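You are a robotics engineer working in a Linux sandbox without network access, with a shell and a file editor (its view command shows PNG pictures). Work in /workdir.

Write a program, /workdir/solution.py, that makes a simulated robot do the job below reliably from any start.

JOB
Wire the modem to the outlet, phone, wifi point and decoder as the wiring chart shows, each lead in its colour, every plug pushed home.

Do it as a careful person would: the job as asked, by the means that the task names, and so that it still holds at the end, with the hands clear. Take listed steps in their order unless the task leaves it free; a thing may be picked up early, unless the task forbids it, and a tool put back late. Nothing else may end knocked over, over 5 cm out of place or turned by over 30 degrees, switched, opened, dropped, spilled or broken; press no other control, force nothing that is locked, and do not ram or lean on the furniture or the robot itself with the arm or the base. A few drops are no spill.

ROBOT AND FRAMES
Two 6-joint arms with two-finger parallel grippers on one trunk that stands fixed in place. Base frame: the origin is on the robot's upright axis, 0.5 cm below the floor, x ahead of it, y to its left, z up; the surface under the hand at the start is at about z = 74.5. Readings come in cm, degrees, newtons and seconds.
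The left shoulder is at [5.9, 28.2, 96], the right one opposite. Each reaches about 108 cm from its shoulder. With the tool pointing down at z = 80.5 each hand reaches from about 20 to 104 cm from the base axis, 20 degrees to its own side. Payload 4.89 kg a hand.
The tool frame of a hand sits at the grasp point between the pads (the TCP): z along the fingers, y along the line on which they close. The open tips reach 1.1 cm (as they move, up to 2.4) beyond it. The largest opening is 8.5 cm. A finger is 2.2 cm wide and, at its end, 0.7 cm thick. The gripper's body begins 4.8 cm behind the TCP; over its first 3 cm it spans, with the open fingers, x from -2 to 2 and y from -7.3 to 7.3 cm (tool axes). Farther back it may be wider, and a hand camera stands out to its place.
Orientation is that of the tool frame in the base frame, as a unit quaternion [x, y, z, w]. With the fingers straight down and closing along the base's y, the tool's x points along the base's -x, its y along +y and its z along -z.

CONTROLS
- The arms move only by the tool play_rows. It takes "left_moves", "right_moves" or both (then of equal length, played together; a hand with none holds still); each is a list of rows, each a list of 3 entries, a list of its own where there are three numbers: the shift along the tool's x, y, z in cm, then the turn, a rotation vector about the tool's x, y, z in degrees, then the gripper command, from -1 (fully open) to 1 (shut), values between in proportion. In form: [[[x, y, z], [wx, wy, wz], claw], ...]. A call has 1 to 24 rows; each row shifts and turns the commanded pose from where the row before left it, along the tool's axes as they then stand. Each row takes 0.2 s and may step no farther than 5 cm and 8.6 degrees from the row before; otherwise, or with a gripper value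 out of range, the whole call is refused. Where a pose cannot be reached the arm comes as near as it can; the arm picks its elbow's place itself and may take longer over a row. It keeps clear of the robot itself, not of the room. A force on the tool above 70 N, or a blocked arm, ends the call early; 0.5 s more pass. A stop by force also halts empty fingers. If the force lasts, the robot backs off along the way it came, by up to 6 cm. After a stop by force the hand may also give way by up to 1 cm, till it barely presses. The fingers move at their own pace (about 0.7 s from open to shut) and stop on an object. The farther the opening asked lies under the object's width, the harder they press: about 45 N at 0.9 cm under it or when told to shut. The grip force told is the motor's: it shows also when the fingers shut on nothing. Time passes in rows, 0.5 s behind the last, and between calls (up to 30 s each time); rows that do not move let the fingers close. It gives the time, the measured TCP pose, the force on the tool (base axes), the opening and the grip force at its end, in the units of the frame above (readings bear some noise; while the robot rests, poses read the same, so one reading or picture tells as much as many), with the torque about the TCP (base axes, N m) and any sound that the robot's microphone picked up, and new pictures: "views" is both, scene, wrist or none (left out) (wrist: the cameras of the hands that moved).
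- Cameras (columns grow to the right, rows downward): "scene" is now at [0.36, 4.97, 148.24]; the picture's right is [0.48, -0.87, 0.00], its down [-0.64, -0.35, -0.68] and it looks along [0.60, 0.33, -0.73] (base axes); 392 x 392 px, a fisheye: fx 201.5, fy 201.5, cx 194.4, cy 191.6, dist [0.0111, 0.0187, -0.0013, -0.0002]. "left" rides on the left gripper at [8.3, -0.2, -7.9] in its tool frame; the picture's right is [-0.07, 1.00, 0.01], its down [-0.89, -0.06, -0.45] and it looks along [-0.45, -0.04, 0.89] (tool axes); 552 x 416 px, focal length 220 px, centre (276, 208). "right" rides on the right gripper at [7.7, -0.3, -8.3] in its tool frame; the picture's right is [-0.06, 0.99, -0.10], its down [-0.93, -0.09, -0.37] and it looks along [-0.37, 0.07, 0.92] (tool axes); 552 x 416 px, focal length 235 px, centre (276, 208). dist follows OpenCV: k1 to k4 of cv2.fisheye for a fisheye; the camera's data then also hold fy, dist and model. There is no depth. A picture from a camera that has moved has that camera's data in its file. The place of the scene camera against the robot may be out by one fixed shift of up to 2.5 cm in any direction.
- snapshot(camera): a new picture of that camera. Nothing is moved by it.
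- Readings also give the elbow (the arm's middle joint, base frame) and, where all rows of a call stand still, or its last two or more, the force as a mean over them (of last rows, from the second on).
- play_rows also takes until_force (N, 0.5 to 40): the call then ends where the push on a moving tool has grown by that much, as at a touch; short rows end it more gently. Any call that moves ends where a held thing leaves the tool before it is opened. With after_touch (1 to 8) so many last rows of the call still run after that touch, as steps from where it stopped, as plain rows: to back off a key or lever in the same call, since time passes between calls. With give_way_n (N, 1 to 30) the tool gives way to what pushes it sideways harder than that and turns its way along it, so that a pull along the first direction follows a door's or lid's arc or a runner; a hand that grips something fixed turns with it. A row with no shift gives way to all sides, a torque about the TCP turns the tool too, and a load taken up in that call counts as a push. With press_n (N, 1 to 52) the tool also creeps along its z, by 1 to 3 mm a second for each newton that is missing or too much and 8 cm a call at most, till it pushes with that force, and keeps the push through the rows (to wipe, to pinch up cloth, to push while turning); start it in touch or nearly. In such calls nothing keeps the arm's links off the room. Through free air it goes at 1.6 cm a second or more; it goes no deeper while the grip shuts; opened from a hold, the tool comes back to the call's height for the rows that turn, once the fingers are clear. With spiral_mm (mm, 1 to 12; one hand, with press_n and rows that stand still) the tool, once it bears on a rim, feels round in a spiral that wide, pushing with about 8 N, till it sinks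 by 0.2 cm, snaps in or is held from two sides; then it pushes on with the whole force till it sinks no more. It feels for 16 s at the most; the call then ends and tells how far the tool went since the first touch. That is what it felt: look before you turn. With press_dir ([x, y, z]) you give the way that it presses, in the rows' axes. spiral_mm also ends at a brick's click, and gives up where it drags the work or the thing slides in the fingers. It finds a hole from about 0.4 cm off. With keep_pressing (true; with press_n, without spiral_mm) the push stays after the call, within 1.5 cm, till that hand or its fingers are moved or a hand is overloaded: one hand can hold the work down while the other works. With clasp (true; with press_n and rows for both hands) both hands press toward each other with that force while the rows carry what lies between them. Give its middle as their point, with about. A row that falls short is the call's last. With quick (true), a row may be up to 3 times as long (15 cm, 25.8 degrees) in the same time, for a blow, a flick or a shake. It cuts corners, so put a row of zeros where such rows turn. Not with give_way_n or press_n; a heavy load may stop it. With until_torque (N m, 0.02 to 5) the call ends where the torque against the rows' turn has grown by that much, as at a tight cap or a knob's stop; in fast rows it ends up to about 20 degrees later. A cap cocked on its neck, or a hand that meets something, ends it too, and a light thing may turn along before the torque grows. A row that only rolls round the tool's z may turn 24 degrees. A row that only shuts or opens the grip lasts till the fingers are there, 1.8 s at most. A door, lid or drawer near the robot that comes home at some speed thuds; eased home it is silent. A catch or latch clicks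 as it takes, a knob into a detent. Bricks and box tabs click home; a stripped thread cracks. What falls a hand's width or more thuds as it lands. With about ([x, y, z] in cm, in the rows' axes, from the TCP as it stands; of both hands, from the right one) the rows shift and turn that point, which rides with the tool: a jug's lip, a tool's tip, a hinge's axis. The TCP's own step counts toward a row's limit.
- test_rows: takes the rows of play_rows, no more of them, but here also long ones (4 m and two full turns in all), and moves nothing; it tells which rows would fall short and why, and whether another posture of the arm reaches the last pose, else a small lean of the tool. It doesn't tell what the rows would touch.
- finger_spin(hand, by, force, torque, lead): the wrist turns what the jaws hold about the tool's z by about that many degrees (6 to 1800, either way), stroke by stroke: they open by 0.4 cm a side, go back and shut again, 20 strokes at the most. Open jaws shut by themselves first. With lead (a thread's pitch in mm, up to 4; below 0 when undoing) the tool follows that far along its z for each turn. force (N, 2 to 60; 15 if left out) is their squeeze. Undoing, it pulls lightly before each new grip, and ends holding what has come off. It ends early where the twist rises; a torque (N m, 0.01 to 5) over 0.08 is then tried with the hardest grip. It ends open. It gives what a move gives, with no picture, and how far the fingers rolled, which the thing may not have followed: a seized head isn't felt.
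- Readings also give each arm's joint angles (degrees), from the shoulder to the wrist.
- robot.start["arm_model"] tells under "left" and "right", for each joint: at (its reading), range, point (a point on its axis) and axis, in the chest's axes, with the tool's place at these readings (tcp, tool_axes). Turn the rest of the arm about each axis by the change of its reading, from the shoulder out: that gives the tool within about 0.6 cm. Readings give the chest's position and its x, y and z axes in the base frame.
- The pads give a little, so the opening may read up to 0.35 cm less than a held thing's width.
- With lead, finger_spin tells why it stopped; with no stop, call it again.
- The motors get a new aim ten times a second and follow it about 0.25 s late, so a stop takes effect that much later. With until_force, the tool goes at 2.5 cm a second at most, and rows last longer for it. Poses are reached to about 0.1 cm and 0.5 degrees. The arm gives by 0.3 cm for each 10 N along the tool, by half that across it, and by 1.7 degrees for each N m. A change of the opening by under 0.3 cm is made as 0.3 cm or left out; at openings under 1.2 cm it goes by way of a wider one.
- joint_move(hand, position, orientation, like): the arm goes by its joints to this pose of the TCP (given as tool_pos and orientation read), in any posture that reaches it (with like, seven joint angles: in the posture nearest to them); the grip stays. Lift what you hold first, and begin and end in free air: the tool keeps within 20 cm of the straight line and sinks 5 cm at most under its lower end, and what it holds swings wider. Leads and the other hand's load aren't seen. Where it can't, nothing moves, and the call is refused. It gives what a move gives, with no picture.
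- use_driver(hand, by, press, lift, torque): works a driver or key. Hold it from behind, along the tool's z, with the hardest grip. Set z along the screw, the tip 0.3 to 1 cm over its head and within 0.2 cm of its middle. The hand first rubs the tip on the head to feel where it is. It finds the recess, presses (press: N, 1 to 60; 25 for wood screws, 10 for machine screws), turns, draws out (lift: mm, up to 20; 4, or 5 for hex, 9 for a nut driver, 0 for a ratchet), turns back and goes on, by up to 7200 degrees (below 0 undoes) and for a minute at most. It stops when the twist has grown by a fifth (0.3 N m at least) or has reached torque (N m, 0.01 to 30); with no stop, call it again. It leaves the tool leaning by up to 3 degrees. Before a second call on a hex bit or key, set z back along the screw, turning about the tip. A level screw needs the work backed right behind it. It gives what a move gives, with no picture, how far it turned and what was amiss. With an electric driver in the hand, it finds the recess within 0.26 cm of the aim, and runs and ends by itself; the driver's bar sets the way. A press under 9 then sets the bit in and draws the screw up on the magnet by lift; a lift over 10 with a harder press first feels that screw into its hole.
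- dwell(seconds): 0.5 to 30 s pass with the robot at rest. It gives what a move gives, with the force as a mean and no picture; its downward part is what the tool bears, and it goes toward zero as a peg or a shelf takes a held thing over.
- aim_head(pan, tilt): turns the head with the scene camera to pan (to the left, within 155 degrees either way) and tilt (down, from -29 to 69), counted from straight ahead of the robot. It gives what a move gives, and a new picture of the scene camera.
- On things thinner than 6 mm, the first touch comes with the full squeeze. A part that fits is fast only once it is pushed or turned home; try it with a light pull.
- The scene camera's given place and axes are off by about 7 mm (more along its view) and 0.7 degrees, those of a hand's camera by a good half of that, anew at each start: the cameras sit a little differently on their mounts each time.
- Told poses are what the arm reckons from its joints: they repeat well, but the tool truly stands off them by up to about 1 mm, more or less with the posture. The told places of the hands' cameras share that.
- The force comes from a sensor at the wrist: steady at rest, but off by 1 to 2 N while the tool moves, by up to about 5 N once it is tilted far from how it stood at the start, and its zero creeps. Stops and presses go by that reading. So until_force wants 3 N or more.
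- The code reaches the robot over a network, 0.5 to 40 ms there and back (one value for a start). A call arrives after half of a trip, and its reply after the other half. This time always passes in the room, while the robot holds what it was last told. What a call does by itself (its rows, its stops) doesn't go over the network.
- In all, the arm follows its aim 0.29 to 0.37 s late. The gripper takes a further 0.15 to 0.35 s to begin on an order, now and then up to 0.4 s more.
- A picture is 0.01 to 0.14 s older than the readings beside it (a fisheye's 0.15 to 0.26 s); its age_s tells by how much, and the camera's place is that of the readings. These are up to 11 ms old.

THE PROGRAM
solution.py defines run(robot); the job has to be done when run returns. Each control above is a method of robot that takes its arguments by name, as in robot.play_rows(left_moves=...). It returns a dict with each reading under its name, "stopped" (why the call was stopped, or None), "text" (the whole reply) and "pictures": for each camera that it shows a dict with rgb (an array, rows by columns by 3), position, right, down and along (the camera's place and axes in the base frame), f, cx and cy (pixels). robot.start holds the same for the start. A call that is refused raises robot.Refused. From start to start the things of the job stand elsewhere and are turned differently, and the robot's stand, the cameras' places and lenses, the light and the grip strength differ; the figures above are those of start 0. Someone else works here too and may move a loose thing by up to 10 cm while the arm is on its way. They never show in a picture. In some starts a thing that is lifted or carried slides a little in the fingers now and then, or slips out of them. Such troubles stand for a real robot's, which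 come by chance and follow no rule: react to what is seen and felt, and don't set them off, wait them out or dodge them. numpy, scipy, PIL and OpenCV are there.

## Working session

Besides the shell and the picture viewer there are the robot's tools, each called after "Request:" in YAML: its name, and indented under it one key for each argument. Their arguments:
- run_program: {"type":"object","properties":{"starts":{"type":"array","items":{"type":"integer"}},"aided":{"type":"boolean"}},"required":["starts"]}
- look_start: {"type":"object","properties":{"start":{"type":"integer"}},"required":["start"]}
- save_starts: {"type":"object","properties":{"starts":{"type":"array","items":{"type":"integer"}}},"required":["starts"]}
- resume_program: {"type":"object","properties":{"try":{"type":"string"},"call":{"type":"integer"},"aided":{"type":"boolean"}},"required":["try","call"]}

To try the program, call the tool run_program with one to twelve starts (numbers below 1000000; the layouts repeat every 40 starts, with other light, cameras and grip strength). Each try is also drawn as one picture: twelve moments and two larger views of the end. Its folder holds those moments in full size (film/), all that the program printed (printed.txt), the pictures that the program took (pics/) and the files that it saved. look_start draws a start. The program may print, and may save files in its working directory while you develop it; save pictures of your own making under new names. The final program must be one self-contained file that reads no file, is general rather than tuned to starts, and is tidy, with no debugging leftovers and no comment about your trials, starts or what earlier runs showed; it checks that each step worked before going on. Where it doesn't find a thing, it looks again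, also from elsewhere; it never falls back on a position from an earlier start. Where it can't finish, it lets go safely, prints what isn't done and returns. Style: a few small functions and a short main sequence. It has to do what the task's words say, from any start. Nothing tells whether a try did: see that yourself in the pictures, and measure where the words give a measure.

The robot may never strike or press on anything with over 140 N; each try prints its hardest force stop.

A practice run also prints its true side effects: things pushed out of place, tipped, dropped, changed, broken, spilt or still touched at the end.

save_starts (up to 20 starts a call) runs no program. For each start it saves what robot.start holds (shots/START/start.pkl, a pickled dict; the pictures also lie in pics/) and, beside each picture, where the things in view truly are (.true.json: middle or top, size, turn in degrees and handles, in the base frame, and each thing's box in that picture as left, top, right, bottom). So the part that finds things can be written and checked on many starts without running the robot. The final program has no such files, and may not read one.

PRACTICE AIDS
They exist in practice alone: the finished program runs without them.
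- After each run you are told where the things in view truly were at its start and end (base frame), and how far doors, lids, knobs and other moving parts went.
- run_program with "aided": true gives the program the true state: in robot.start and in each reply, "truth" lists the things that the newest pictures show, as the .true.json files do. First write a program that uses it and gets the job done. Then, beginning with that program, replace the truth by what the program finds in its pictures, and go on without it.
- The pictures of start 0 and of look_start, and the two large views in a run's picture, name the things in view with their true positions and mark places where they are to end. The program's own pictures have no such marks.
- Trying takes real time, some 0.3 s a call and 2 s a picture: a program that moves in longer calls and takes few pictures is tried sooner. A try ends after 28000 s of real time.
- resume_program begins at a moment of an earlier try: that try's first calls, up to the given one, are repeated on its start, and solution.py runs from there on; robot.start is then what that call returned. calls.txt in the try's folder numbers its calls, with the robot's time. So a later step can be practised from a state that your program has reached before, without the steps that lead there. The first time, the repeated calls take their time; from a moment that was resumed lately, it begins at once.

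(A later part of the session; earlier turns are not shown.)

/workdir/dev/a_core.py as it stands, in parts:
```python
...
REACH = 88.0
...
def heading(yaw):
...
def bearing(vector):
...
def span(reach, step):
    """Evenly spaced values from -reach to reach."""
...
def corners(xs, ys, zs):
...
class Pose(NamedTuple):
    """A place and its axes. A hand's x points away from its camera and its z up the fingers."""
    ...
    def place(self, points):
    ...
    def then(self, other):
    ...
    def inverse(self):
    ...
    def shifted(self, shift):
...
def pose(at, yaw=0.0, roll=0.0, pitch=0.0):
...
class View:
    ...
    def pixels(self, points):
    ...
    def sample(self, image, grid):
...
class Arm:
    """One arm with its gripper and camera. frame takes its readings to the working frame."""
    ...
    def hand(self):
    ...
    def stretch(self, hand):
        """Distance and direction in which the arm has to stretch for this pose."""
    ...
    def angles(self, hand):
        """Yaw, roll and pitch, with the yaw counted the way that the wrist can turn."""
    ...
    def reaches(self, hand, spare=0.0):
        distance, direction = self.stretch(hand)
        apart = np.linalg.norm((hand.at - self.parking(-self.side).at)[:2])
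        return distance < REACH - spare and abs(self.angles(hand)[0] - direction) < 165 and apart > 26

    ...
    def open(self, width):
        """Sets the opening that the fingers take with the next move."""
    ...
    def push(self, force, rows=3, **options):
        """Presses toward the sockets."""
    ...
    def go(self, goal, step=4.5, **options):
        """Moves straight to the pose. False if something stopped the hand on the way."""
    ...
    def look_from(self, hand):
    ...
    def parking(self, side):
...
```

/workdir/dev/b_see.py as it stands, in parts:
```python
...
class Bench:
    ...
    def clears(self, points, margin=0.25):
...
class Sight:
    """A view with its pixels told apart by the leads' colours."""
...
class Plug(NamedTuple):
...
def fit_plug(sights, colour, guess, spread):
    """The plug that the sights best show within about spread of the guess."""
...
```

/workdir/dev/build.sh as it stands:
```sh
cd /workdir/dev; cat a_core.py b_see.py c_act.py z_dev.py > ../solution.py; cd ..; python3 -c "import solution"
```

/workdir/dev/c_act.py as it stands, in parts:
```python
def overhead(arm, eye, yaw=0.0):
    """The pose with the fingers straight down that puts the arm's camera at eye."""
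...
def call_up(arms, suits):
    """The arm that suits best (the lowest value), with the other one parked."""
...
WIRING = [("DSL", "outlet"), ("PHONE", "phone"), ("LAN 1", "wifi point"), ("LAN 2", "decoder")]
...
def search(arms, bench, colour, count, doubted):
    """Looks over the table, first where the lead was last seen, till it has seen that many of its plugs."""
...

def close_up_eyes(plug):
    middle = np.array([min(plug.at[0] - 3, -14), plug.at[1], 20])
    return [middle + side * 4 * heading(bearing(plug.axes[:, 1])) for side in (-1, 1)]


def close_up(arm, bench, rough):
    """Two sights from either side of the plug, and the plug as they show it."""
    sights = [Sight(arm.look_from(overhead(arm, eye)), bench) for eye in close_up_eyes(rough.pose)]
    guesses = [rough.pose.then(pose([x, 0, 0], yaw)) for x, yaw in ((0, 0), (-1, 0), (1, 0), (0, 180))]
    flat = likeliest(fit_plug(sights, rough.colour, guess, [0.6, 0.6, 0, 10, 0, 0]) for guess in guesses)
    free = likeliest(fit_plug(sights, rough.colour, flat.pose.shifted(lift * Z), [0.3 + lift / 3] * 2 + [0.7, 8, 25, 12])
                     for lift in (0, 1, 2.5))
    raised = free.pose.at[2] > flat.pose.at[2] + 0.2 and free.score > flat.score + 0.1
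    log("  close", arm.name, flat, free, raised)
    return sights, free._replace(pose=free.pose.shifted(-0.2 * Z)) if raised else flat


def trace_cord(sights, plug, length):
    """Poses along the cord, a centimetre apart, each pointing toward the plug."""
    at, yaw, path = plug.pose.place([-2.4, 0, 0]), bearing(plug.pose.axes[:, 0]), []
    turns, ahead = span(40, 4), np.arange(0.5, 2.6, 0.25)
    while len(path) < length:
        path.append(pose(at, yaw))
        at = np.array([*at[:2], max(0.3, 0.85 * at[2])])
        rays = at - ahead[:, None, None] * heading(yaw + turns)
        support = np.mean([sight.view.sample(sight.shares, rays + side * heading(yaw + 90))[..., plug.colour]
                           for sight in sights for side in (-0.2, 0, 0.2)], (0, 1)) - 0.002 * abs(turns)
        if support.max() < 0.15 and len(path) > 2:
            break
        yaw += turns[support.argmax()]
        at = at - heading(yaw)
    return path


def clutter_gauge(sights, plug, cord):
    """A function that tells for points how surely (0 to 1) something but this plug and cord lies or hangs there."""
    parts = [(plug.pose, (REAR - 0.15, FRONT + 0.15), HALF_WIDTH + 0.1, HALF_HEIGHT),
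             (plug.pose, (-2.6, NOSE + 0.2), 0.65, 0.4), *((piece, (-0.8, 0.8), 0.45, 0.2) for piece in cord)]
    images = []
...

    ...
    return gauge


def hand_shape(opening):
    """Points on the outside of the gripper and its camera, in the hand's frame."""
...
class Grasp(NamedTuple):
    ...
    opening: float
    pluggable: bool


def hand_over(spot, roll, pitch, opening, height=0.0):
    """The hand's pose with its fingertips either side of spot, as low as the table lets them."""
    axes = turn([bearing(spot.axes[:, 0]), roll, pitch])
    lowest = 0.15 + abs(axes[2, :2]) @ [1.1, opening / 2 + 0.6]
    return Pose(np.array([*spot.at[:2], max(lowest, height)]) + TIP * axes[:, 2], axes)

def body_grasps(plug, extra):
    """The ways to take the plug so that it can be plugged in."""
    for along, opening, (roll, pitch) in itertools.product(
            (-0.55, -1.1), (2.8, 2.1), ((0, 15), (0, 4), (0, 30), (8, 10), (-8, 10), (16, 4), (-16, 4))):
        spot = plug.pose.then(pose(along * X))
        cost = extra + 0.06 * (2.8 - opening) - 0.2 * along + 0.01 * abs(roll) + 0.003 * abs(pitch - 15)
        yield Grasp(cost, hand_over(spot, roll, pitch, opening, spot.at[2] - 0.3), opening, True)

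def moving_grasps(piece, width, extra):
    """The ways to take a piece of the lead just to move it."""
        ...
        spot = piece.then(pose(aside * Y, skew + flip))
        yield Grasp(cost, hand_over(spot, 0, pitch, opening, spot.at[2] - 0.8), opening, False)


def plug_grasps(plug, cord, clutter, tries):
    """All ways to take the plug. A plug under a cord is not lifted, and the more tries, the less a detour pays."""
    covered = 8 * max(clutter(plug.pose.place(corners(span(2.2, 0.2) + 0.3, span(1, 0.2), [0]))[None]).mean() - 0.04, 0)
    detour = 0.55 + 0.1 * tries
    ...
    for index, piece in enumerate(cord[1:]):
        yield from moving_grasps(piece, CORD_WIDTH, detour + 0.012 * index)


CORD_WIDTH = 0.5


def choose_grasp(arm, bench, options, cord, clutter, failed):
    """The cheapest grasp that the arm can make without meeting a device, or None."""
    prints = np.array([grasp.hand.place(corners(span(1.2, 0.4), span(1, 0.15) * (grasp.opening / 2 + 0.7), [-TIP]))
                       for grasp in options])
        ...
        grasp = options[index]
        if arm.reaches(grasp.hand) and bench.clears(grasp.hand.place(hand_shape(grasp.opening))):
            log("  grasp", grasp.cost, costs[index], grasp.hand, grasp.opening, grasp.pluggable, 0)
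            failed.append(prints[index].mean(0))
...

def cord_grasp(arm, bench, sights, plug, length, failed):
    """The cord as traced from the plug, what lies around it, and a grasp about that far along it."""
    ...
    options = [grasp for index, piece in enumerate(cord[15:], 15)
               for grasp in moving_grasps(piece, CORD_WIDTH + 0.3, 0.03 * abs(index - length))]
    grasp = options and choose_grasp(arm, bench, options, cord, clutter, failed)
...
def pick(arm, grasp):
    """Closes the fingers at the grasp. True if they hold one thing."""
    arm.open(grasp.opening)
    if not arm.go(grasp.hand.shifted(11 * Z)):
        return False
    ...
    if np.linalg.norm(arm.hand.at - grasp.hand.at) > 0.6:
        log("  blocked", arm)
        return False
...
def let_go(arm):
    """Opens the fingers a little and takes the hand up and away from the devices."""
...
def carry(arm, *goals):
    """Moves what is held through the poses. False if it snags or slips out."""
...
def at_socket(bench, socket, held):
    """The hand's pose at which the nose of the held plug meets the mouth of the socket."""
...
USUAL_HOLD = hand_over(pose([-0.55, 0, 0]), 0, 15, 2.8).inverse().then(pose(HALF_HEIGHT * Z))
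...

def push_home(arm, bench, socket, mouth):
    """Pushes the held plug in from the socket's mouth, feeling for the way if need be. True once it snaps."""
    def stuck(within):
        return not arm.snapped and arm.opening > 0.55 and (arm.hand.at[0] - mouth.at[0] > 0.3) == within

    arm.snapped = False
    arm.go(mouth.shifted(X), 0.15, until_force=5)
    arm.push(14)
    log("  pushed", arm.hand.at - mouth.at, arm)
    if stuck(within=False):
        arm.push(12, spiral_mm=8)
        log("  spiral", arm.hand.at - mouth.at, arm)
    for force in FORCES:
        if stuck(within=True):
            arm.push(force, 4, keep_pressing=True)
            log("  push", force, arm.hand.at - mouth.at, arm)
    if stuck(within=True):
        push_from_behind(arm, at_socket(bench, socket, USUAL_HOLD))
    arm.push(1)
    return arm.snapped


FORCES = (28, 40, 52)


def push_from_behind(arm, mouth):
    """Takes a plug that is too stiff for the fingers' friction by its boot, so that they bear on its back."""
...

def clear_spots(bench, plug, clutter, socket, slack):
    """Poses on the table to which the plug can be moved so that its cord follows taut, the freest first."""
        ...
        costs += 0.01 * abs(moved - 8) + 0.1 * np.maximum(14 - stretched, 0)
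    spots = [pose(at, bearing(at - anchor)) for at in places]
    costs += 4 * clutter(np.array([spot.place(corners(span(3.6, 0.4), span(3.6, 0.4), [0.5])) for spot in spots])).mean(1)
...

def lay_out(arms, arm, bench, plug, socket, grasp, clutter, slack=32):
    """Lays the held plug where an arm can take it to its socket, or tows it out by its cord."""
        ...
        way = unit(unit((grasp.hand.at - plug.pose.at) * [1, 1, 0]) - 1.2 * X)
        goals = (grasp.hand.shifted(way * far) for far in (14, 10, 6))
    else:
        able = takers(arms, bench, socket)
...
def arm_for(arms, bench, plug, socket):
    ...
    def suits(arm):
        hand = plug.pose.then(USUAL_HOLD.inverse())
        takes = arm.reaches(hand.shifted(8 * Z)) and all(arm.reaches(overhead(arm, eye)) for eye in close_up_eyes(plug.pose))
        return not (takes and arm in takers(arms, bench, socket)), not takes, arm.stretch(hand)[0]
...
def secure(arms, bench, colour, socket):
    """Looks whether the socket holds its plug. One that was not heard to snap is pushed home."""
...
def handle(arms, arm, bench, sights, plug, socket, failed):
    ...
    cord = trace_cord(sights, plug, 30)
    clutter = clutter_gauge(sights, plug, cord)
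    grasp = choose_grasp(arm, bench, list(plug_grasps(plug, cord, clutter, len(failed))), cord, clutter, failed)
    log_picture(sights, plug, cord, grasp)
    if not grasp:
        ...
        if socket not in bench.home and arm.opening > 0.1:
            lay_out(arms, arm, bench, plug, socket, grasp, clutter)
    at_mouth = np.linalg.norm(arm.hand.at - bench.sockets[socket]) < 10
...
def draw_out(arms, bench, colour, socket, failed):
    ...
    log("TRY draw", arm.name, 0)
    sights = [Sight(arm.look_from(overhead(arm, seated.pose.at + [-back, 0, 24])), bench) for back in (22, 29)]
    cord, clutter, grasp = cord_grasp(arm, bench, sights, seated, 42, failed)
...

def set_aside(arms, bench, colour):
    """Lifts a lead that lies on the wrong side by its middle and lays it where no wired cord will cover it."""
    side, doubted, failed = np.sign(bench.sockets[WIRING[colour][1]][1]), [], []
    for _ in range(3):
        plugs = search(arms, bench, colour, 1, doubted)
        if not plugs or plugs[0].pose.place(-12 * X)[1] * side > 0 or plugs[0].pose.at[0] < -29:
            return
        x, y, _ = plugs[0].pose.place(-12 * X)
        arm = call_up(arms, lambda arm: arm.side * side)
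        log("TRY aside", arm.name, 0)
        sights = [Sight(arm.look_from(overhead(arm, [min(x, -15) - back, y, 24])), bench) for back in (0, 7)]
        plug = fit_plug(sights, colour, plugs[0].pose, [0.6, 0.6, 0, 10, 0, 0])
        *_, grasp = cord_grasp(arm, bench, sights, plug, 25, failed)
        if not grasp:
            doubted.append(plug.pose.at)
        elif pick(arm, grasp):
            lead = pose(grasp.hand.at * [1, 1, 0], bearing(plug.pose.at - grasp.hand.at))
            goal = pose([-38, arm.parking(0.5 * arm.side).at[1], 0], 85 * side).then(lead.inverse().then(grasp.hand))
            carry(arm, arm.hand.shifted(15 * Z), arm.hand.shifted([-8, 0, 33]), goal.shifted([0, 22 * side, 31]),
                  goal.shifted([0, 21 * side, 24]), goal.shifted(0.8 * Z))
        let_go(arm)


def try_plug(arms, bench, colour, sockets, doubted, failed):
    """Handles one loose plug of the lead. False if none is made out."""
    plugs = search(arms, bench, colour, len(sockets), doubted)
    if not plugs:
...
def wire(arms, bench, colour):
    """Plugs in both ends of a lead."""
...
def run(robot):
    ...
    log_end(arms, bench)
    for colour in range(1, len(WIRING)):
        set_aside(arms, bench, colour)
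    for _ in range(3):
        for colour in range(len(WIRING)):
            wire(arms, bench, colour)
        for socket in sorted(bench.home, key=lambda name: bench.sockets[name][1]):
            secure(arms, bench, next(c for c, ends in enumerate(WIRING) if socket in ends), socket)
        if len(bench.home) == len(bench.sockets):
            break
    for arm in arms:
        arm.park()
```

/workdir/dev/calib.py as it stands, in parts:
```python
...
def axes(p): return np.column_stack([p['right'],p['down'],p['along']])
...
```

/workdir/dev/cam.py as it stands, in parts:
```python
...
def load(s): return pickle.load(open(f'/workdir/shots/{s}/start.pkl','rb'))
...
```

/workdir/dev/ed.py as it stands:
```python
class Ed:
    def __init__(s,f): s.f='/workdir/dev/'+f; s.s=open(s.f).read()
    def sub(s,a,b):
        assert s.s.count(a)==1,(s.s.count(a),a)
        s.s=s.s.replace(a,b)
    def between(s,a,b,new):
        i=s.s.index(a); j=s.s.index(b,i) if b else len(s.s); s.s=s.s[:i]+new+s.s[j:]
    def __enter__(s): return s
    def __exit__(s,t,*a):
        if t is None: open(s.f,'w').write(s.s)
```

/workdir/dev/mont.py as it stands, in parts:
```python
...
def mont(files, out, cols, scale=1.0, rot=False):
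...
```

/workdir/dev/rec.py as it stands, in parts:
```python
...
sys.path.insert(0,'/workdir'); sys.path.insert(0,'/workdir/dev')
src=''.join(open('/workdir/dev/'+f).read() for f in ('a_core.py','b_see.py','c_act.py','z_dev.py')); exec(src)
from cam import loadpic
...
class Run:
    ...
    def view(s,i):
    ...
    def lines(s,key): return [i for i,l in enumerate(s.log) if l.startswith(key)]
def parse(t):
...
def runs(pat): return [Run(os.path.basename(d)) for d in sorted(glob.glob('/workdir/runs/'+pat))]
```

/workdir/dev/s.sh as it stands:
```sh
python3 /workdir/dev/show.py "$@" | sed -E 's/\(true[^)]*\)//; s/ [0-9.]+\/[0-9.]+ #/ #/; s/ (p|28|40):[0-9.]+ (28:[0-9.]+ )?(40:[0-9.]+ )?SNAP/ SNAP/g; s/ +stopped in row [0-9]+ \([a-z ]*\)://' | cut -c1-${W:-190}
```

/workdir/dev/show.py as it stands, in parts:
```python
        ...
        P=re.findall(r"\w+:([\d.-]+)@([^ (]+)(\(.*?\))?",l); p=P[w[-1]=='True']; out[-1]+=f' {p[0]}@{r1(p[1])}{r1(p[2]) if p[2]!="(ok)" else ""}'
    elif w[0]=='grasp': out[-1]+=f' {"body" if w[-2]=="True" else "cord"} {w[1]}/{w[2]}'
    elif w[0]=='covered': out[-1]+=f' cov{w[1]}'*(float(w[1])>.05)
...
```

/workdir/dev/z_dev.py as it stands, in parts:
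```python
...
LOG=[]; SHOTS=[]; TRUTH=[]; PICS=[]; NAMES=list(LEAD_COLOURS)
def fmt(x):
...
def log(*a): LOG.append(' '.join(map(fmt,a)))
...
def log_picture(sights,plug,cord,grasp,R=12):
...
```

View /workdir/v/a.png

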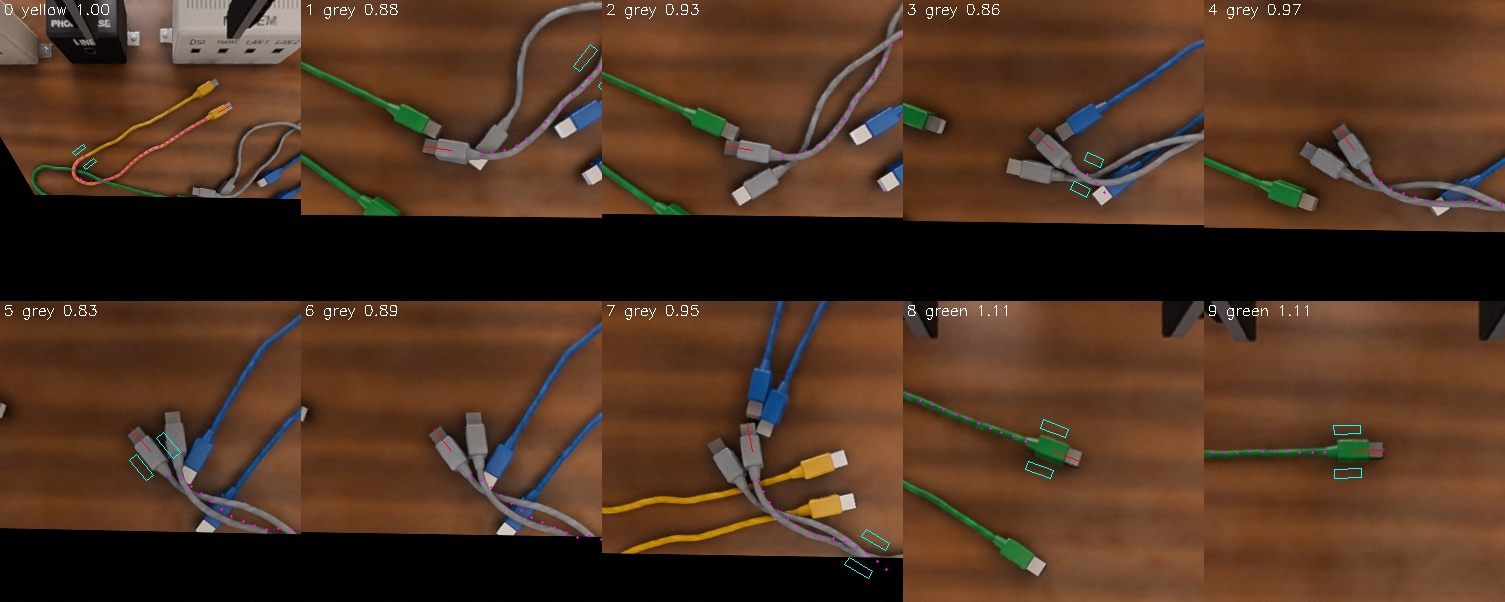

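```bash
cd /workdir/dev; cat > e1.py <<'E'
from ed import Ed
with Ed('c_act.py') as e:
    e.between('def trace_cord','def clutter_gauge','''def trace_cord(sights, plug, length):
    """Poses along the cord, a centimetre apart, each pointing toward the plug."""
    at, yaw, path = plug.pose.place([-2.4, 0, 0]), bearing(plug.pose.axes[:, 0]), []
    turns, climbs, _ = corners(span(40, 4), span(0.6, 0.15), [0]).T
    while len(path) < length:
        path.append(pose(at, yaw))
        rays = at + np.arange(0.5, 2.6, 0.25)[:, None, None] * (climbs[:, None] * Z - heading(yaw + turns))
        rays[..., 2] = np.maximum(rays[..., 2], 0.3)
        seen = np.mean([[sight.view.sample(sight.shares, rays + side * heading(yaw + 90))[..., plug.colour]
                         for side in (-0.2, 0, 0.2)] for sight in sights], (0, 1, 2))
        best = np.argmax(seen - 0.002 * abs(turns) - 0.15 * abs(climbs + 0.15))
        if seen[best] - 0.002 * abs(turns[best]) < 0.15 and len(path) > 2:
            break
        at, yaw = rays[2, best], yaw + turns[best]
    return path


''')
    e.sub('spot.at[2] - 0.8), opening, False)','spot.at[2] - 1.9 + 0.75 * width), opening, False)')
    e.sub('corners(span(2.2, 0.2) + 0.3, span(1, 0.2), [0])','corners(span(1.8, 0.2) + 0.2, span(0.6, 0.2), [0])')
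E
python3 e1.py; cat > t22.py <<'E'
from rec import *
ims=[]
for arg in sys.argv[1:]:
    name,ks=arg.split(':'); r=Run(name); T=r.lines('TRY')
    for k in map(int,ks.split(',')):
        I=r.at(T[k]+1); r.bench.home=r.shots[I[0]]['home']; S=[Sight(r.view(i),r.bench) for i in I[:3]]
        if 'draw' in r.log[T[k]]:
            c=[c for c,e in enumerate(WIRING) if len(set(e)&r.bench.home)==1][-1]; p=Plug(1,pose(r.bench.sockets[(set(WIRING[c])&r.bench.home).pop()]-1.1*X),c)
        else:
            l=r.log[T[k]+1]; P=re.findall(r"\w+:[\d.-]+@[^ (]+",l); p=parse(P[l.endswith('True')])
        cord=trace_cord(S,p,47)
        print(name,k,' '.join(f'{c.at[2]:.1f}' for c in cord[::3]))
        for s in S[:2]:
            v=s.view; im=cv2.convertScaleAbs(v.rgb[...,::-1].copy(),alpha=1.2); px=v.pixels(np.array([c.at for c in cord]))
            for q in px: cv2.circle(im,tuple(q.round().astype(int)),1,(255,0,255),-1)
            m=np.clip((px.min(0)+px.max(0))/2-125,0,[302,166]).astype(int); ims.append(im[m[1]:m[1]+250,m[0]:m[0]+250])
mont(ims,'/workdir/v/a.png',6)
E
python3 t22.py 016_start20:5,9,10,13 012_start6:21 012_start8:28,30 015_start6:0 016_start23:2,4 016_start7:1 012_start14:3
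```

```text
016_start20 5 3.5 2.9 2.8 2.3 1.9 1.4 1.0 0.5 0.3
016_start20 9 3.5 2.6 2.3 1.9 1.4 1.0 0.3 0.3 0.3 0.3 0.3 0.3 0.3 0.3 0.3
016_start20 10 2.6
016_start20 13 3.5 2.8 2.3 1.9 1.4 1.1 0.5 0.3 0.3 0.3 0.3 0.3 0.3 0.3 0.3 0.3
012_start6 21 1.6 1.3 1.3 0.7 0.3 0.3 0.3 0.3 0.3 0.3 0.3 0.3 0.3 1.0 1.2 0.7
012_start8 28 1.4 1.9 1.7 1.3 0.8 0.4
012_start8 30 0.7 1.4 1.7 1.7 1.4 0.8 0.3 0.3 0.3
015_start6 0 3.4 2.8 2.4 1.9 1.5 1.0 0.6 0.3 0.3 0.3 0.3 0.3 0.3 0.3 0.3 0.3
016_start23 2 0.7 0.4 0.3 0.3 0.3 0.3 0.3 0.3 0.3 0.9 0.6 0.3 0.3 0.3 0.3 0.3
016_start23 4 1.4 1.1 0.9 0.6 1.4 0.9 0.3 0.3
016_start7 1 0.7 0.5 0.3 0.3 0.3 0.3 0.3 0.3
012_start14 3 0.7 0.7 0.5 0.3 0.3 0.3 0.3 0.3 0.3
```

View /workdir/v/a.png

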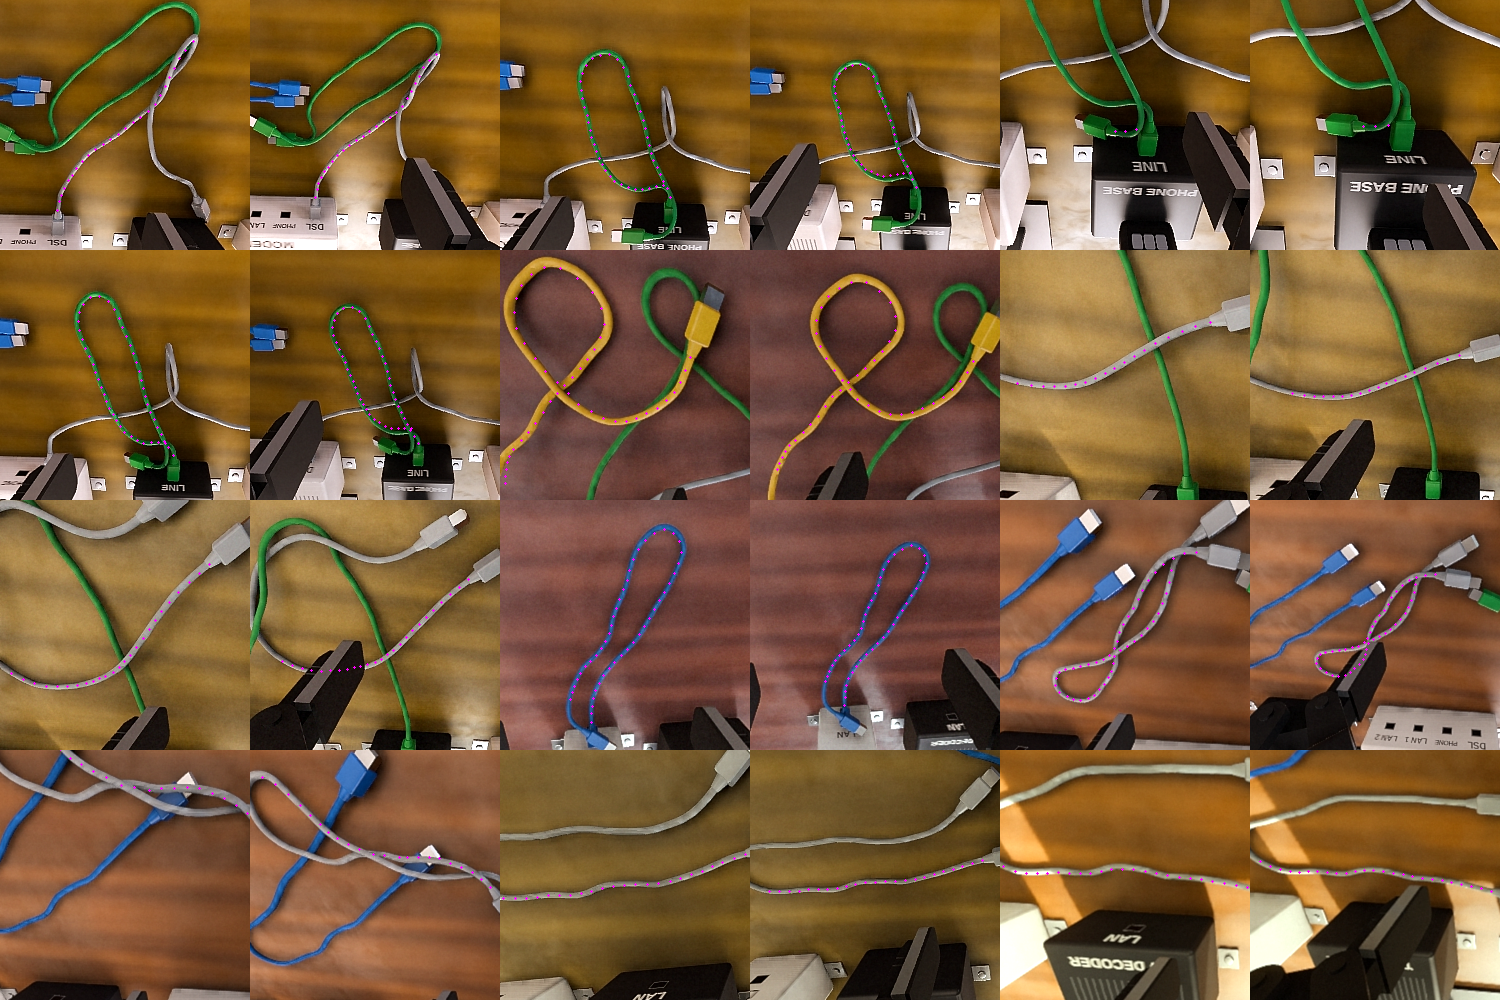

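```bash
cd /workdir/dev; cat > e1.py <<'E'
from ed import Ed
with Ed('c_act.py') as e:
    e.sub('''    for along, opening, (roll, pitch) in itertools.product(
            (-0.55, -1.1), (2.8, 2.1), ((0, 15), (0, 4), (0, 30), (8, 10), (-8, 10), (16, 4), (-16, 4))):''',
'''    for (along, drawback), opening, (roll, pitch) in itertools.product(
            ((-0.55, 0.1), (-1.1, 0.22), (0.1, 0.35)), (2.8, 2.1), ((0, 15), (0, 4), (0, 30), (10, 8), (-10, 8))):''')
    e.sub('cost = extra + 0.06 * (2.8 - opening) - 0.2 * along +','cost = extra + drawback + 0.06 * (2.8 - opening) +')
    e.sub('''        goals = (grasp.hand.shifted(way * far) for far in (14, 10, 6))
''','''        goals = (grasp.hand._replace(at=np.clip(grasp.hand.at + way * far, [-34, -46, 0], [0, 46, 10])) for far in (14, 10, 6))
''')
    e.between('def push_home','FORCES = ','''def push_home(arm, bench, socket, mouth):
    """Pushes the held plug in from the socket's mouth, feeling for the way if need be. True once it snaps."""
    def stuck(least, most=np.inf):
        return not arm.snapped and arm.opening > 1.1 and least < arm.hand.at[0] - mouth.at[0] < most

    arm.snapped = False
    arm.go(mouth.shifted(X), 0.15, until_force=5)
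    for surely_in in (0.52, 1.2):
        if stuck(-1):
            arm.push(14)
            log("  pushed", arm.hand.at - mouth.at, arm)
        if stuck(-1, surely_in):
            arm.push(12, spiral_mm=8)
            log("  spiral", arm.hand.at - mouth.at, arm)
        for force in FORCES:
            if stuck(0.2):
                arm.push(force, 4, keep_pressing=True)
                log("  push", force, arm.hand.at - mouth.at, arm)
    if stuck(0.8):
        push_from_behind(arm, at_socket(bench, socket, USUAL_HOLD))
    arm.push(1)
    return arm.snapped


''')
    e.sub('''def cord_grasp(''','''def wide_sights(arm, bench, x, y):
    """Three sights that take in a whole lead."""
    return [Sight(arm.look_from(overhead(arm, [x + ahead, y + aside, 26])), bench)
            for ahead, aside in ((0, -4), (0, 4), (-7, 0))]


def cord_grasp(''')
    e.sub('''[Sight(arm.look_from(overhead(arm, seated.pose.at + [-back, 0, 24])), bench) for back in (22, 29)]''','''wide_sights(arm, bench, -22, seated.pose.at[1])''')
    e.between('def set_aside','def try_plug','''def set_aside(arms, bench, colour):
    """Lifts a lead that lies on the wrong side by its middle and lays it where no wired cord will cover it."""
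    side, doubted, failed = np.sign(bench.sockets[WIRING[colour][1]][1]), [], []
    for _ in range(3):
        plugs = search(arms, bench, colour, 1, doubted)
        x, y, _ = plugs[0].pose.place(-12 * X) if plugs else np.zeros(3)
        if y * side > -2 or x < -29:
            return
        arm = call_up(arms, lambda arm: arm.side * side)
        log("TRY aside", arm.name, 0)
        sights = wide_sights(arm, bench, min(x - 3, -15), np.clip(y, -36, 36))
        plug = fit_plug(sights, colour, plugs[0].pose, [0.6, 0.6, 0, 10, 0, 0])
        *_, grasp = cord_grasp(arm, bench, sights, plug, 25, failed)
        if not grasp:
            doubted.append(plug.pose.at)
        elif pick(arm, grasp):
            lead = pose(grasp.hand.at * [1, 1, 0], bearing(plug.pose.at - grasp.hand.at))
            lane = pose([-20 - 6 * colour, arm.parking(0.5 * arm.side).at[1], 0], 85 * side)
            goal = lane.then(lead.inverse().then(grasp.hand))
            if not carry(arm, arm.hand.shifted(15 * Z), arm.hand.shifted([-8, 0, 33]), goal.shifted([0, 22 * side, 31]),
                         goal.shifted([0, 21 * side, 24]), goal.shifted(0.8 * Z)):
                carry(arm, arm.hand.shifted((grasp.hand.at[2] + 1 - arm.hand.at[2]) * Z))
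        let_go(arm)


''')
    e.sub('''    for colour in range(1, len(WIRING)):
        set_aside(arms, bench, colour)
    for _ in range(3):
        for colour in range(len(WIRING)):
            wire(arms, bench, colour)
        for socket in sorted(bench.home, key=lambda name: bench.sockets[name][1]):
            secure(arms, bench, next(c for c, ends in enumerate(WIRING) if socket in ends), socket)
        if len(bench.home) == len(bench.sockets):
            break
''','''    for colour in range(len(WIRING)):
        for later in range(len(WIRING) - 1, colour, -1):
            set_aside(arms, bench, later)
        wire(arms, bench, colour)
    for _ in range(2):
        for socket in sorted(bench.home, key=lambda name: bench.sockets[name][1]):
            secure(arms, bench, next(c for c, ends in enumerate(WIRING) if socket in ends), socket)
        if len(bench.home) == len(bench.sockets):
            break
        for colour in range(len(WIRING)):
            wire(arms, bench, colour)
''')
E
python3 e1.py; sh build.sh; cd ..; for s in 12 15 11; do echo == $s; W=170 sh dev/s.sh 016_start$s | grep -v -E "body #[0-9]+ op[0-9.]+ SNAP$"; done
```

```text
== 12
0 s5 aside l cord #0 op0.32
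1 s6 outlet r 0.93@-12.2,-18.8,0.7/157 body #1 op1.49 shift -11.8,-6.9,2.7/126,0,15
2 s1 DSL l 1.04@-11.8,-2.3,1.2/118,2,-1 body #2 op1.49 HELD 0.6,0.0,-2.2/0,0,-16 true -0.1,0.0,-2.3/0,0,-19 p:0.82 28:0.85 40:0.9 52:1.39 boo0.0 sock DSL 0.00@-1.10F
4 s1 outlet l 0.79@-4.2,9.4,0.7/61 cov0.16 cord #4 op0.41 shift -16.3,27.7,2.6/97,0,5
5 s2 outlet l 0.95@-9.4,26.1,0.7/-17 cov0.08 body #5 op1.4 SQUARE rol0.81 reg1.49 HELD 0.6,0.0,-2.3/0,0,-15 true 0.4,0.0,-2.4/179,0,15 SNAP
8 s1 wifi point l 1.18@-19.6,-1.5,0.7/94 body #8 op1.49 shift -25.6,1.9,2.7/112,0,15
9 s1 wifi point l 1.15@-26.0,3.0,0.7/113 body #9 op1.49 shift -26.9,-21.5,2.7/-119,0,15
10 s1 wifi point l 1.16@-10.1,-19.2,0.7/-19 body #10 op1.51 shift -13.3,-26.1,2.7/-48,0,15
14 s1 decoder r 1.31@-35.7,-16.0,0.7/-139 body #14 op1.49 SNAP sock DSL 0.39@-1.10 sock outlet 0.59@-1.10
== 15
0 s4 aside l cord #0 op0.45
1 s11 DSL r 0.94@-3.4,-5.0,0.7/99 cov0.20 cord #1 op0.39 shift -14.8,0.5,2.6/121,0,5
2 s1 DSL l 0.79@-16.4,4.7,0.7/111 cov0.67 cord #2 op0.36 shift -11.8,-4.8,2.6/111,0,5
3 s2 DSL l 0.88@-16.5,4.9,0.7/111 cov0.49 cord #3 op0.39 shift -20.6,6.5,2.6/122,0,5
4 s3 DSL l 0.78@-22.6,10.7,0.7/117 cov0.81 cord #4 op0.36 shift -14.6,4.0,2.6/88,0,5
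8 s1 PHONE l 1.06@-23.0,-1.9,0.7/-73 cov0.23 body #8 op1.48 HELD 0.5,-0.0,-2.4/0,0,-15 true 0.8,-0.0,-2.2/0,0,-12 p:-0.18 s:0.56 SNAP
12 s2 decoder l 1.16@-41.3,5.2,0.7/-166 body #12 op1.43 shift -28.2,17.1,2.7/131,0,15
13 s1 decoder r 0.86@-26.4,15.2,1.5/84,16,-1 cord #13 op1.48 shift -29.5,-30.5,2.8/-131,0,5
14 s5 decoder r 1.22@-20.7,-20.3,1.2/22,-29,11 body #14 op1.96 SQUARE rol0.76 reg1.93 rol0.76 reg1.48 HELD 0.6,0.0,-2.3/0,0,-15 true 0.6,0.0,-2.1/180,0,16 SNAP sock outle
== 11
0 s5 aside l cord #0 op0.39
2 s1 outlet r 1.02@-6.5,7.7,0.7/27 body #2 op1.4 shift -23.9,32.0,2.7/121,0,15
4 s1 phone l 1.04@-16.4,11.0,0.7/-46 cov0.26 cord #4 op0.43 shift -18.7,20.2,2.6/-33,0,5 !carry stopped -18.5,19.9,7.1/-34,0,6 F[ 5 -4 -1] op0.4 the force on the tool ch
9 s1 LAN 2 r 1.12@-37.2,-0.7,0.7/-93 cord #9 op0.43 shift -35.0,17.7,2.6/-105,0,5
10 s1 LAN 2 r 1.28@-36.9,-0.8,0.7/-93 cord #10 op0.39 shift -31.4,-1.5,2.6/-74,0,5
12 s3 decoder r 1.35@-40.1,-10.0,0.7/-143 body #12 op1.56 SQUARE rol1.13 reg1.33 rol0.74 reg1.44 SNAP
```

```bash
cd /workdir/dev; cat >> rec.py <<'E'
def fake_arms(r):
    class R: start=pickle.load(open('/workdir/shots/0/start.pkl','rb'))
    out=[]
    for n,s in(('left',1),('right',-1)):
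        a=Arm.__new__(Arm); a.robot,a.name,a.side=R,n,s
        i=max(i for i,m in enumerate(r.shots[:len(r.files)]) if m['arm']==n); m=r.shots[i]; a.frame=Pose(*m['frame']); a.camera=Pose(*m['hand']).inverse().then(r.view(i).camera); out.append(a)
    return out
E
cat > t23.py <<'E'
from rec import *
for r in runs('016_*'):
    A=fake_arms(r)
    print(r.name[4:],fmt(A[0].frame.inverse()),[(s[:5],*[int(a.stretch(at_socket(r.bench,s,USUAL_HOLD))[0]) for a in A]) for s in('outlet','DSL','decoder','wifi point')])
r=Run('016_start12'); A=fake_arms(r)
for p in (pose([-19.6,-1.5,.7],94),pose([-10.1,-19.2,.7],-19)):
    for a in A: print(a.name,a.stretch(p.then(USUAL_HOLD.inverse()).shifted(8*Z)),[int(a.stretch(overhead(a,e))[0]) for e in close_up_eyes(p)])
print(A[0].robot.start['arm_model']['left']['point'][0],A[0].robot.start['arm_model']['left']['range'])
E
python3 t23.py; cd ..;  python3 -c "
import cv2,numpy as np
def g(r,ks):
    a=cv2.imread(f'runs/{r}/grasps.jpg'); return [a[k//5*301:][:301,k%5*301:][:,:301] for k in ks]
P=g('016_start15',[1,2,3,4,5])+g('016_start11',[4,9,10,11])+g('016_start12',[2])
cv2.imwrite('v/a.png',np.vstack([np.hstack(P[:5]),np.hstack(P[5:])]))"
```

```text
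start11 83.04,-8.99,74.63/-8,0,-0 [('outle', 73, 100), ('DSL', 81, 79), ('decod', 96, 66), ('wifi ', 106, 62)]
start12 84.94,19.17,74.72/7,0,-0 [('outle', 66, 115), ('DSL', 71, 95), ('decod', 85, 82), ('wifi ', 95, 78)]
start13 78.59,-4.96,73.00/-10,0,-0 [('outle', 69, 101), ('DSL', 75, 78), ('decod', 89, 62), ('wifi ', 99, 57)]
start15 87.39,1.45,74.70/12,0,-0 [('outle', 65, 99), ('DSL', 79, 85), ('decod', 99, 79), ('wifi ', 111, 80)]
start16 76.90,18.08,74.56/8,0,-0 [('outle', 57, 109), ('DSL', 63, 88), ('decod', 79, 74), ('wifi ', 90, 70)]
start17 77.53,13.36,73.22/6,0,-0 [('outle', 58, 106), ('DSL', 65, 86), ('decod', 82, 72), ('wifi ', 93, 68)]
start18 80.83,22.73,73.83/15,0,-0 [('outle', 58, 112), ('DSL', 66, 93), ('decod', 82, 82), ('wifi ', 94, 79)]
start19 85.15,-24.11,73.92/-11,0,-0 [('outle', 81, 94), ('DSL', 91, 75), ('decod', 107, 65), ('wifi ', 118, 65)]
start20 77.55,-5.40,73.61/2,0,-0 [('outle', 61, 94), ('DSL', 74, 74), ('decod', 93, 64), ('wifi ', 105, 63)]
start23 84.42,30.69,74.56/15,0,-0 [('outle', 63, 120), ('DSL', 68, 101), ('decod', 82, 89), ('wifi ', 92, 85)]
start26 81.98,-3.68,74.61/4,0,-0 [('outle', 64, 97), ('DSL', 77, 79), ('decod', 96, 70), ('wifi ', 108, 69)]
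start7 78.91,-23.94,73.96/-14,0,-0 [('outle', 78, 91), ('DSL', 87, 70), ('decod', 102, 58), ('wifi ', 113, 56)]
left (np.float64(71.12109719614217), np.float64(-25.598970206948863)) [74, 67]
right (np.float64(80.0531498869749), np.float64(22.240144541777)) [91, 84]
left (np.float64(77.55088096748196), np.float64(-30.417590413789462)) [88, 86]
right (np.float64(77.99304551630088), np.float64(16.150344882076823)) [84, 89]
[6.0, 42.0, 0.0] [[-170.0, 170.0], [-95.0, 112.0], [0.0, 0.0], [2.0, 164.0], [-66.0, 273.0], [-170.0, 170.0], [-175.0, 175.0]]
```

View /workdir/v/a.png

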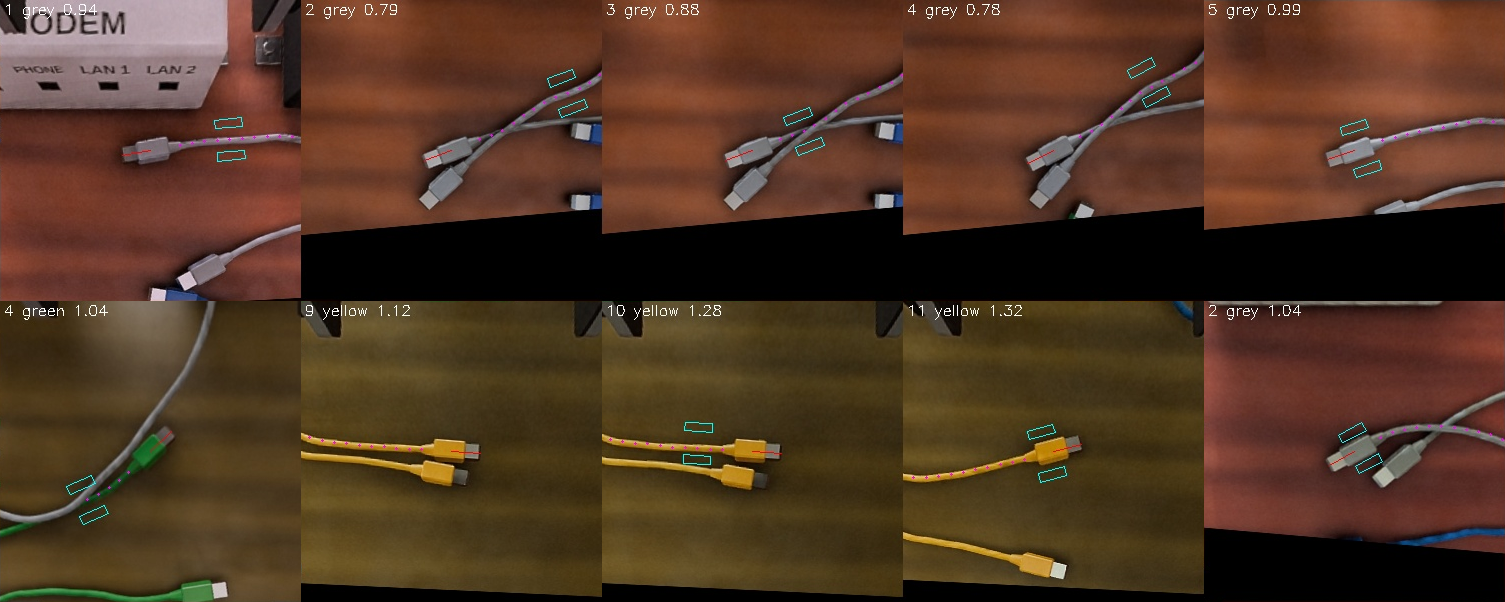

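```bash
cd /workdir/dev; cat > e1.py <<'E'
from ed import Ed
with Ed('a_core.py') as e:
    e.sub('''        return distance < REACH - spare and abs(self.angles(hand)[0] - direction) < 165 and apart > 26''',
'''        twist = abs(self.angles(hand)[0] - direction)
        return distance < REACH - spare and twist < 165 - 3 * spare and apart > 26 + spare / 2''')
with Ed('c_act.py') as e:
    e.between('def close_up_eyes','def close_up(','''def close_up_poses(arm, plug):
    """Two poses to look at the plug from, nearer to the arm where it would not reach them."""
    for back in (0, 3, 6):
        middle = np.array([min(plug.at[0] - 3, -14) - back, plug.at[1] + back * arm.side, 20])
        pair = [overhead(arm, middle + side * 4 * heading(bearing(plug.axes[:, 1]))) for side in (-1, 1)]
        if all(map(arm.reaches, pair)):
            break
    return pair


''')
    e.sub('[Sight(arm.look_from(overhead(arm, eye)), bench) for eye in close_up_eyes(rough.pose)]','[Sight(arm.look_from(hand), bench) for hand in close_up_poses(arm, rough.pose)]')
    e.sub('arm.reaches(hand.shifted(8 * Z)) and all(arm.reaches(overhead(arm, eye)) for eye in close_up_eyes(plug.pose))','all(map(arm.reaches, [hand.shifted(8 * Z), *close_up_poses(arm, plug.pose)]))')
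    e.sub('''    pluggable: bool
''','''    pluggable: bool
    run_up: float = 0.0

    @property
    def landing(self):
        """Where the fingers come down, to slide back from there."""
        return self.hand.shifted(self.run_up * heading(bearing(self.hand.axes[:, 0])))
''')
    e.sub('(along, drawback), opening','(along, run_up, drawback), opening')
    e.sub('((-0.55, 0.1), (-1.1, 0.22), (0.1, 0.35)), (2.8, 2.1), ((0, 15)','((-0.55, 0, 0.1), (-1.1, 0, 0.22), (-0.55, 2.6, 0.38), (-0.55, 4.4, 0.5)),\n            (2.8, 2.1), ((0, 15)')
    e.sub('spot.at[2] - 0.3), opening, True)','spot.at[2] - 0.3), opening, True, run_up)')
    e.sub('def plug_grasps(plug, cord, clutter, tries):','''def cord_grasps(sights, colour, piece, extra):
    """The ways to take a piece of cord; they cost more where it is not plain to see."""
    line = piece.place(span(1, 0.25)[None, :, None] * X)
    seen = np.mean([sight.view.sample(sight.shares, line)[..., colour] for sight in sights])
    return moving_grasps(piece, CORD_WIDTH, extra + max(0.7 - seen, 0))


def plug_grasps(sights, plug, cord, clutter, tries):''')
    e.sub('moving_grasps(piece, CORD_WIDTH, detour + 0.012 * index)','cord_grasps(sights, plug.colour, piece, detour + 0.02 * index)')
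    e.sub('list(plug_grasps(plug, cord, clutter, len(failed))), cord, clutter, failed)','options, cord, clutter, failed)')
    e.sub('''    clutter = clutter_gauge(sights, plug, cord)
''','''    clutter = clutter_gauge(sights, plug, cord)
    options = list(plug_grasps(sights, plug, cord, clutter, len(failed)))
''')
    e.sub('moving_grasps(piece, CORD_WIDTH + 0.3, 0.03 * abs(index - length))','cord_grasps(sights, plug.colour, piece, 0.03 * abs(index - length))')
    e.sub('CORD_WIDTH = 0.5','CORD_WIDTH = 0.6')
    e.sub('np.array([grasp.hand.place(corners(span(1.2','np.array([grasp.landing.place(corners(span(1.2')
    e.sub('''        if arm.reaches(grasp.hand) and bench.clears(grasp.hand.place(hand_shape(grasp.opening))):
''','''        shape = hand_shape(grasp.opening)
        if all(arm.reaches(hand) and bench.clears(hand.place(shape)) for hand in (grasp.landing, grasp.hand)):
''')
    e.sub('grasp.pluggable, 0)','grasp.pluggable, grasp.run_up)')
    e.s=e.s.replace('cord_grasp(','far_grasp(')
    e.between('''    if not arm.go(grasp.hand.shifted(11''','''        log("  blocked"''','''    if not arm.go(grasp.landing.shifted(11 * Z)):
        return False
    if arm.go(grasp.landing.shifted(2 * Z), until_force=8):
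        arm.go(grasp.landing, 0.4, until_force=8)
    if grasp.run_up and np.linalg.norm(arm.hand.at - grasp.landing.at) < 0.2:
        arm.go(grasp.hand, 0.4, until_force=6)
    if np.linalg.norm(arm.hand.at - grasp.hand.at) > 0.6:
''')
    e.between('def clear_spots','    spots = [pose(at, bearing','''def clear_spots(bench, plug, clutter, socket, taut):
    """Poses on the table to which the plug can be drawn, the best first. taut stretches a seated cord that far."""
    places = corners(np.arange(-38, -10, 1.5), span(45, 1.5), [0])
    moved, aside = np.linalg.norm(places - plug.pose.at, axis=1), abs(places - bench.sockets[socket])[:, 1]
    anchor = plug.pose.place(-14 * X)
    costs = 0.01 * abs(moved - 8) + 0.1 * np.maximum(14 - np.linalg.norm(places - anchor, axis=1), 0)
    for root in (bench.sockets[end] - 8 * X for end in WIRING[plug.colour] if end in bench.home):
        stretched = np.linalg.norm(places - root, axis=1)
        if taut:
            anchor, costs = root, 0.02 * abs(stretched - taut)
        costs += 0.3 * np.maximum(stretched - (taut or 32) - 2, 0) + 0.005 * aside
    costs += 0.2 * np.maximum(5 - moved, 0) + 0.004 * aside
''')
    e.sub('clutter, slack=32):','clutter, taut):')
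    e.sub('clear_spots(bench, plug, clutter, socket, slack)','clear_spots(bench, plug, clutter, socket, taut)')
    e.sub('lay_out(arms, arm, bench, plug, socket, grasp, clutter)','lay_out(arms, arm, bench, plug, socket, grasp, clutter, 0 if grasp.pluggable else 32)')
with Ed('show.py') as e:
    e.sub('''"body" if w[-2]=="True"''','''"body"+"-slide"*(float(w[-1])>0) if w[-2]=="True"''')
E
python3 e1.py; sh build.sh; cat > t24.py <<'E'
from rec import *
import time
for arg in sys.argv[1:]:
    name,ks=arg.split(':'); r=Run(name); T=r.lines('TRY'); A=fake_arms(r)
    for k in map(int,ks.split(',')):
        I=r.at(T[k]+1); r.bench.home=r.shots[I[0]]['home']; S=[Sight(r.view(i),r.bench) for i in I[:3]]
        arm=A[r.shots[I[0]]['arm']=='right']; l=r.log[T[k]+1]; P=re.findall(r"\w+:[\d.-]+@[^ (]+",l); p=parse(P[l.endswith('True')])
        t=time.time(); cord=trace_cord(S,p,30); cl=clutter_gauge(S,p,cord); g=choose_grasp(arm,r.bench,list(plug_grasps(S,p,cord,cl,0)),cord,cl,[])
        print(name,k,*LOG[-2:],f'{time.time()-t:.1f}s'); log_picture(S,p,cord,g and g._replace(hand=g.landing))
mont(PICS,'/workdir/v/a.png',5)
E
python3 t24.py 016_start15:2,4 016_start11:4,9 016_start12:2 016_start23:1,2,3,4,5
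```

```text
016_start15 2   covered 0.74   grasp 0.73 0.79 -11.83,-3.70,2.59/111,0,5 2.00 False 0.00 0.1s
016_start15 4   covered 0.89   grasp 0.73 0.78 -16.55,0.81,2.59/117,0,5 2.00 False 0.00 0.2s
016_start11 4   covered 0   grasp 0.10 1.02 -17.16,11.86,2.70/-46,0,15 2.80 True 0 0.0s
016_start11 9   covered 0   grasp 0.50 0.50 -37.16,0.43,2.70/-93,0,15 2.80 True 4.40 0.1s
016_start12 2   covered 0.12   grasp 0.26 0.44 -11.21,-3.30,3.17/118,0,15 2.10 True 0 0.2s
016_start23 1   covered 0.48   grasp 0.79 0.82 -14.93,-8.39,2.59/141,0,5 2.00 False 0.00 0.2s
016_start23 2   covered 0.37   grasp 0.73 0.93 -16.00,-6.27,2.59/140,0,5 2.00 False 0.00 0.2s
016_start23 3   covered 0.51   grasp 0.75 0.98 -23.90,-9.21,2.50/65,-0,50 2.00 False 0.00 0.0s
016_start23 4   covered 0.63   grasp 0.57 0.96 -17.78,-1.44,2.59/48,0,5 2.00 False 0.00 0.1s
016_start23 5   covered 0.26   grasp 0.64 0.74 -23.40,-8.54,2.70/40,0,15 2.80 True 2.60 0.1s
```

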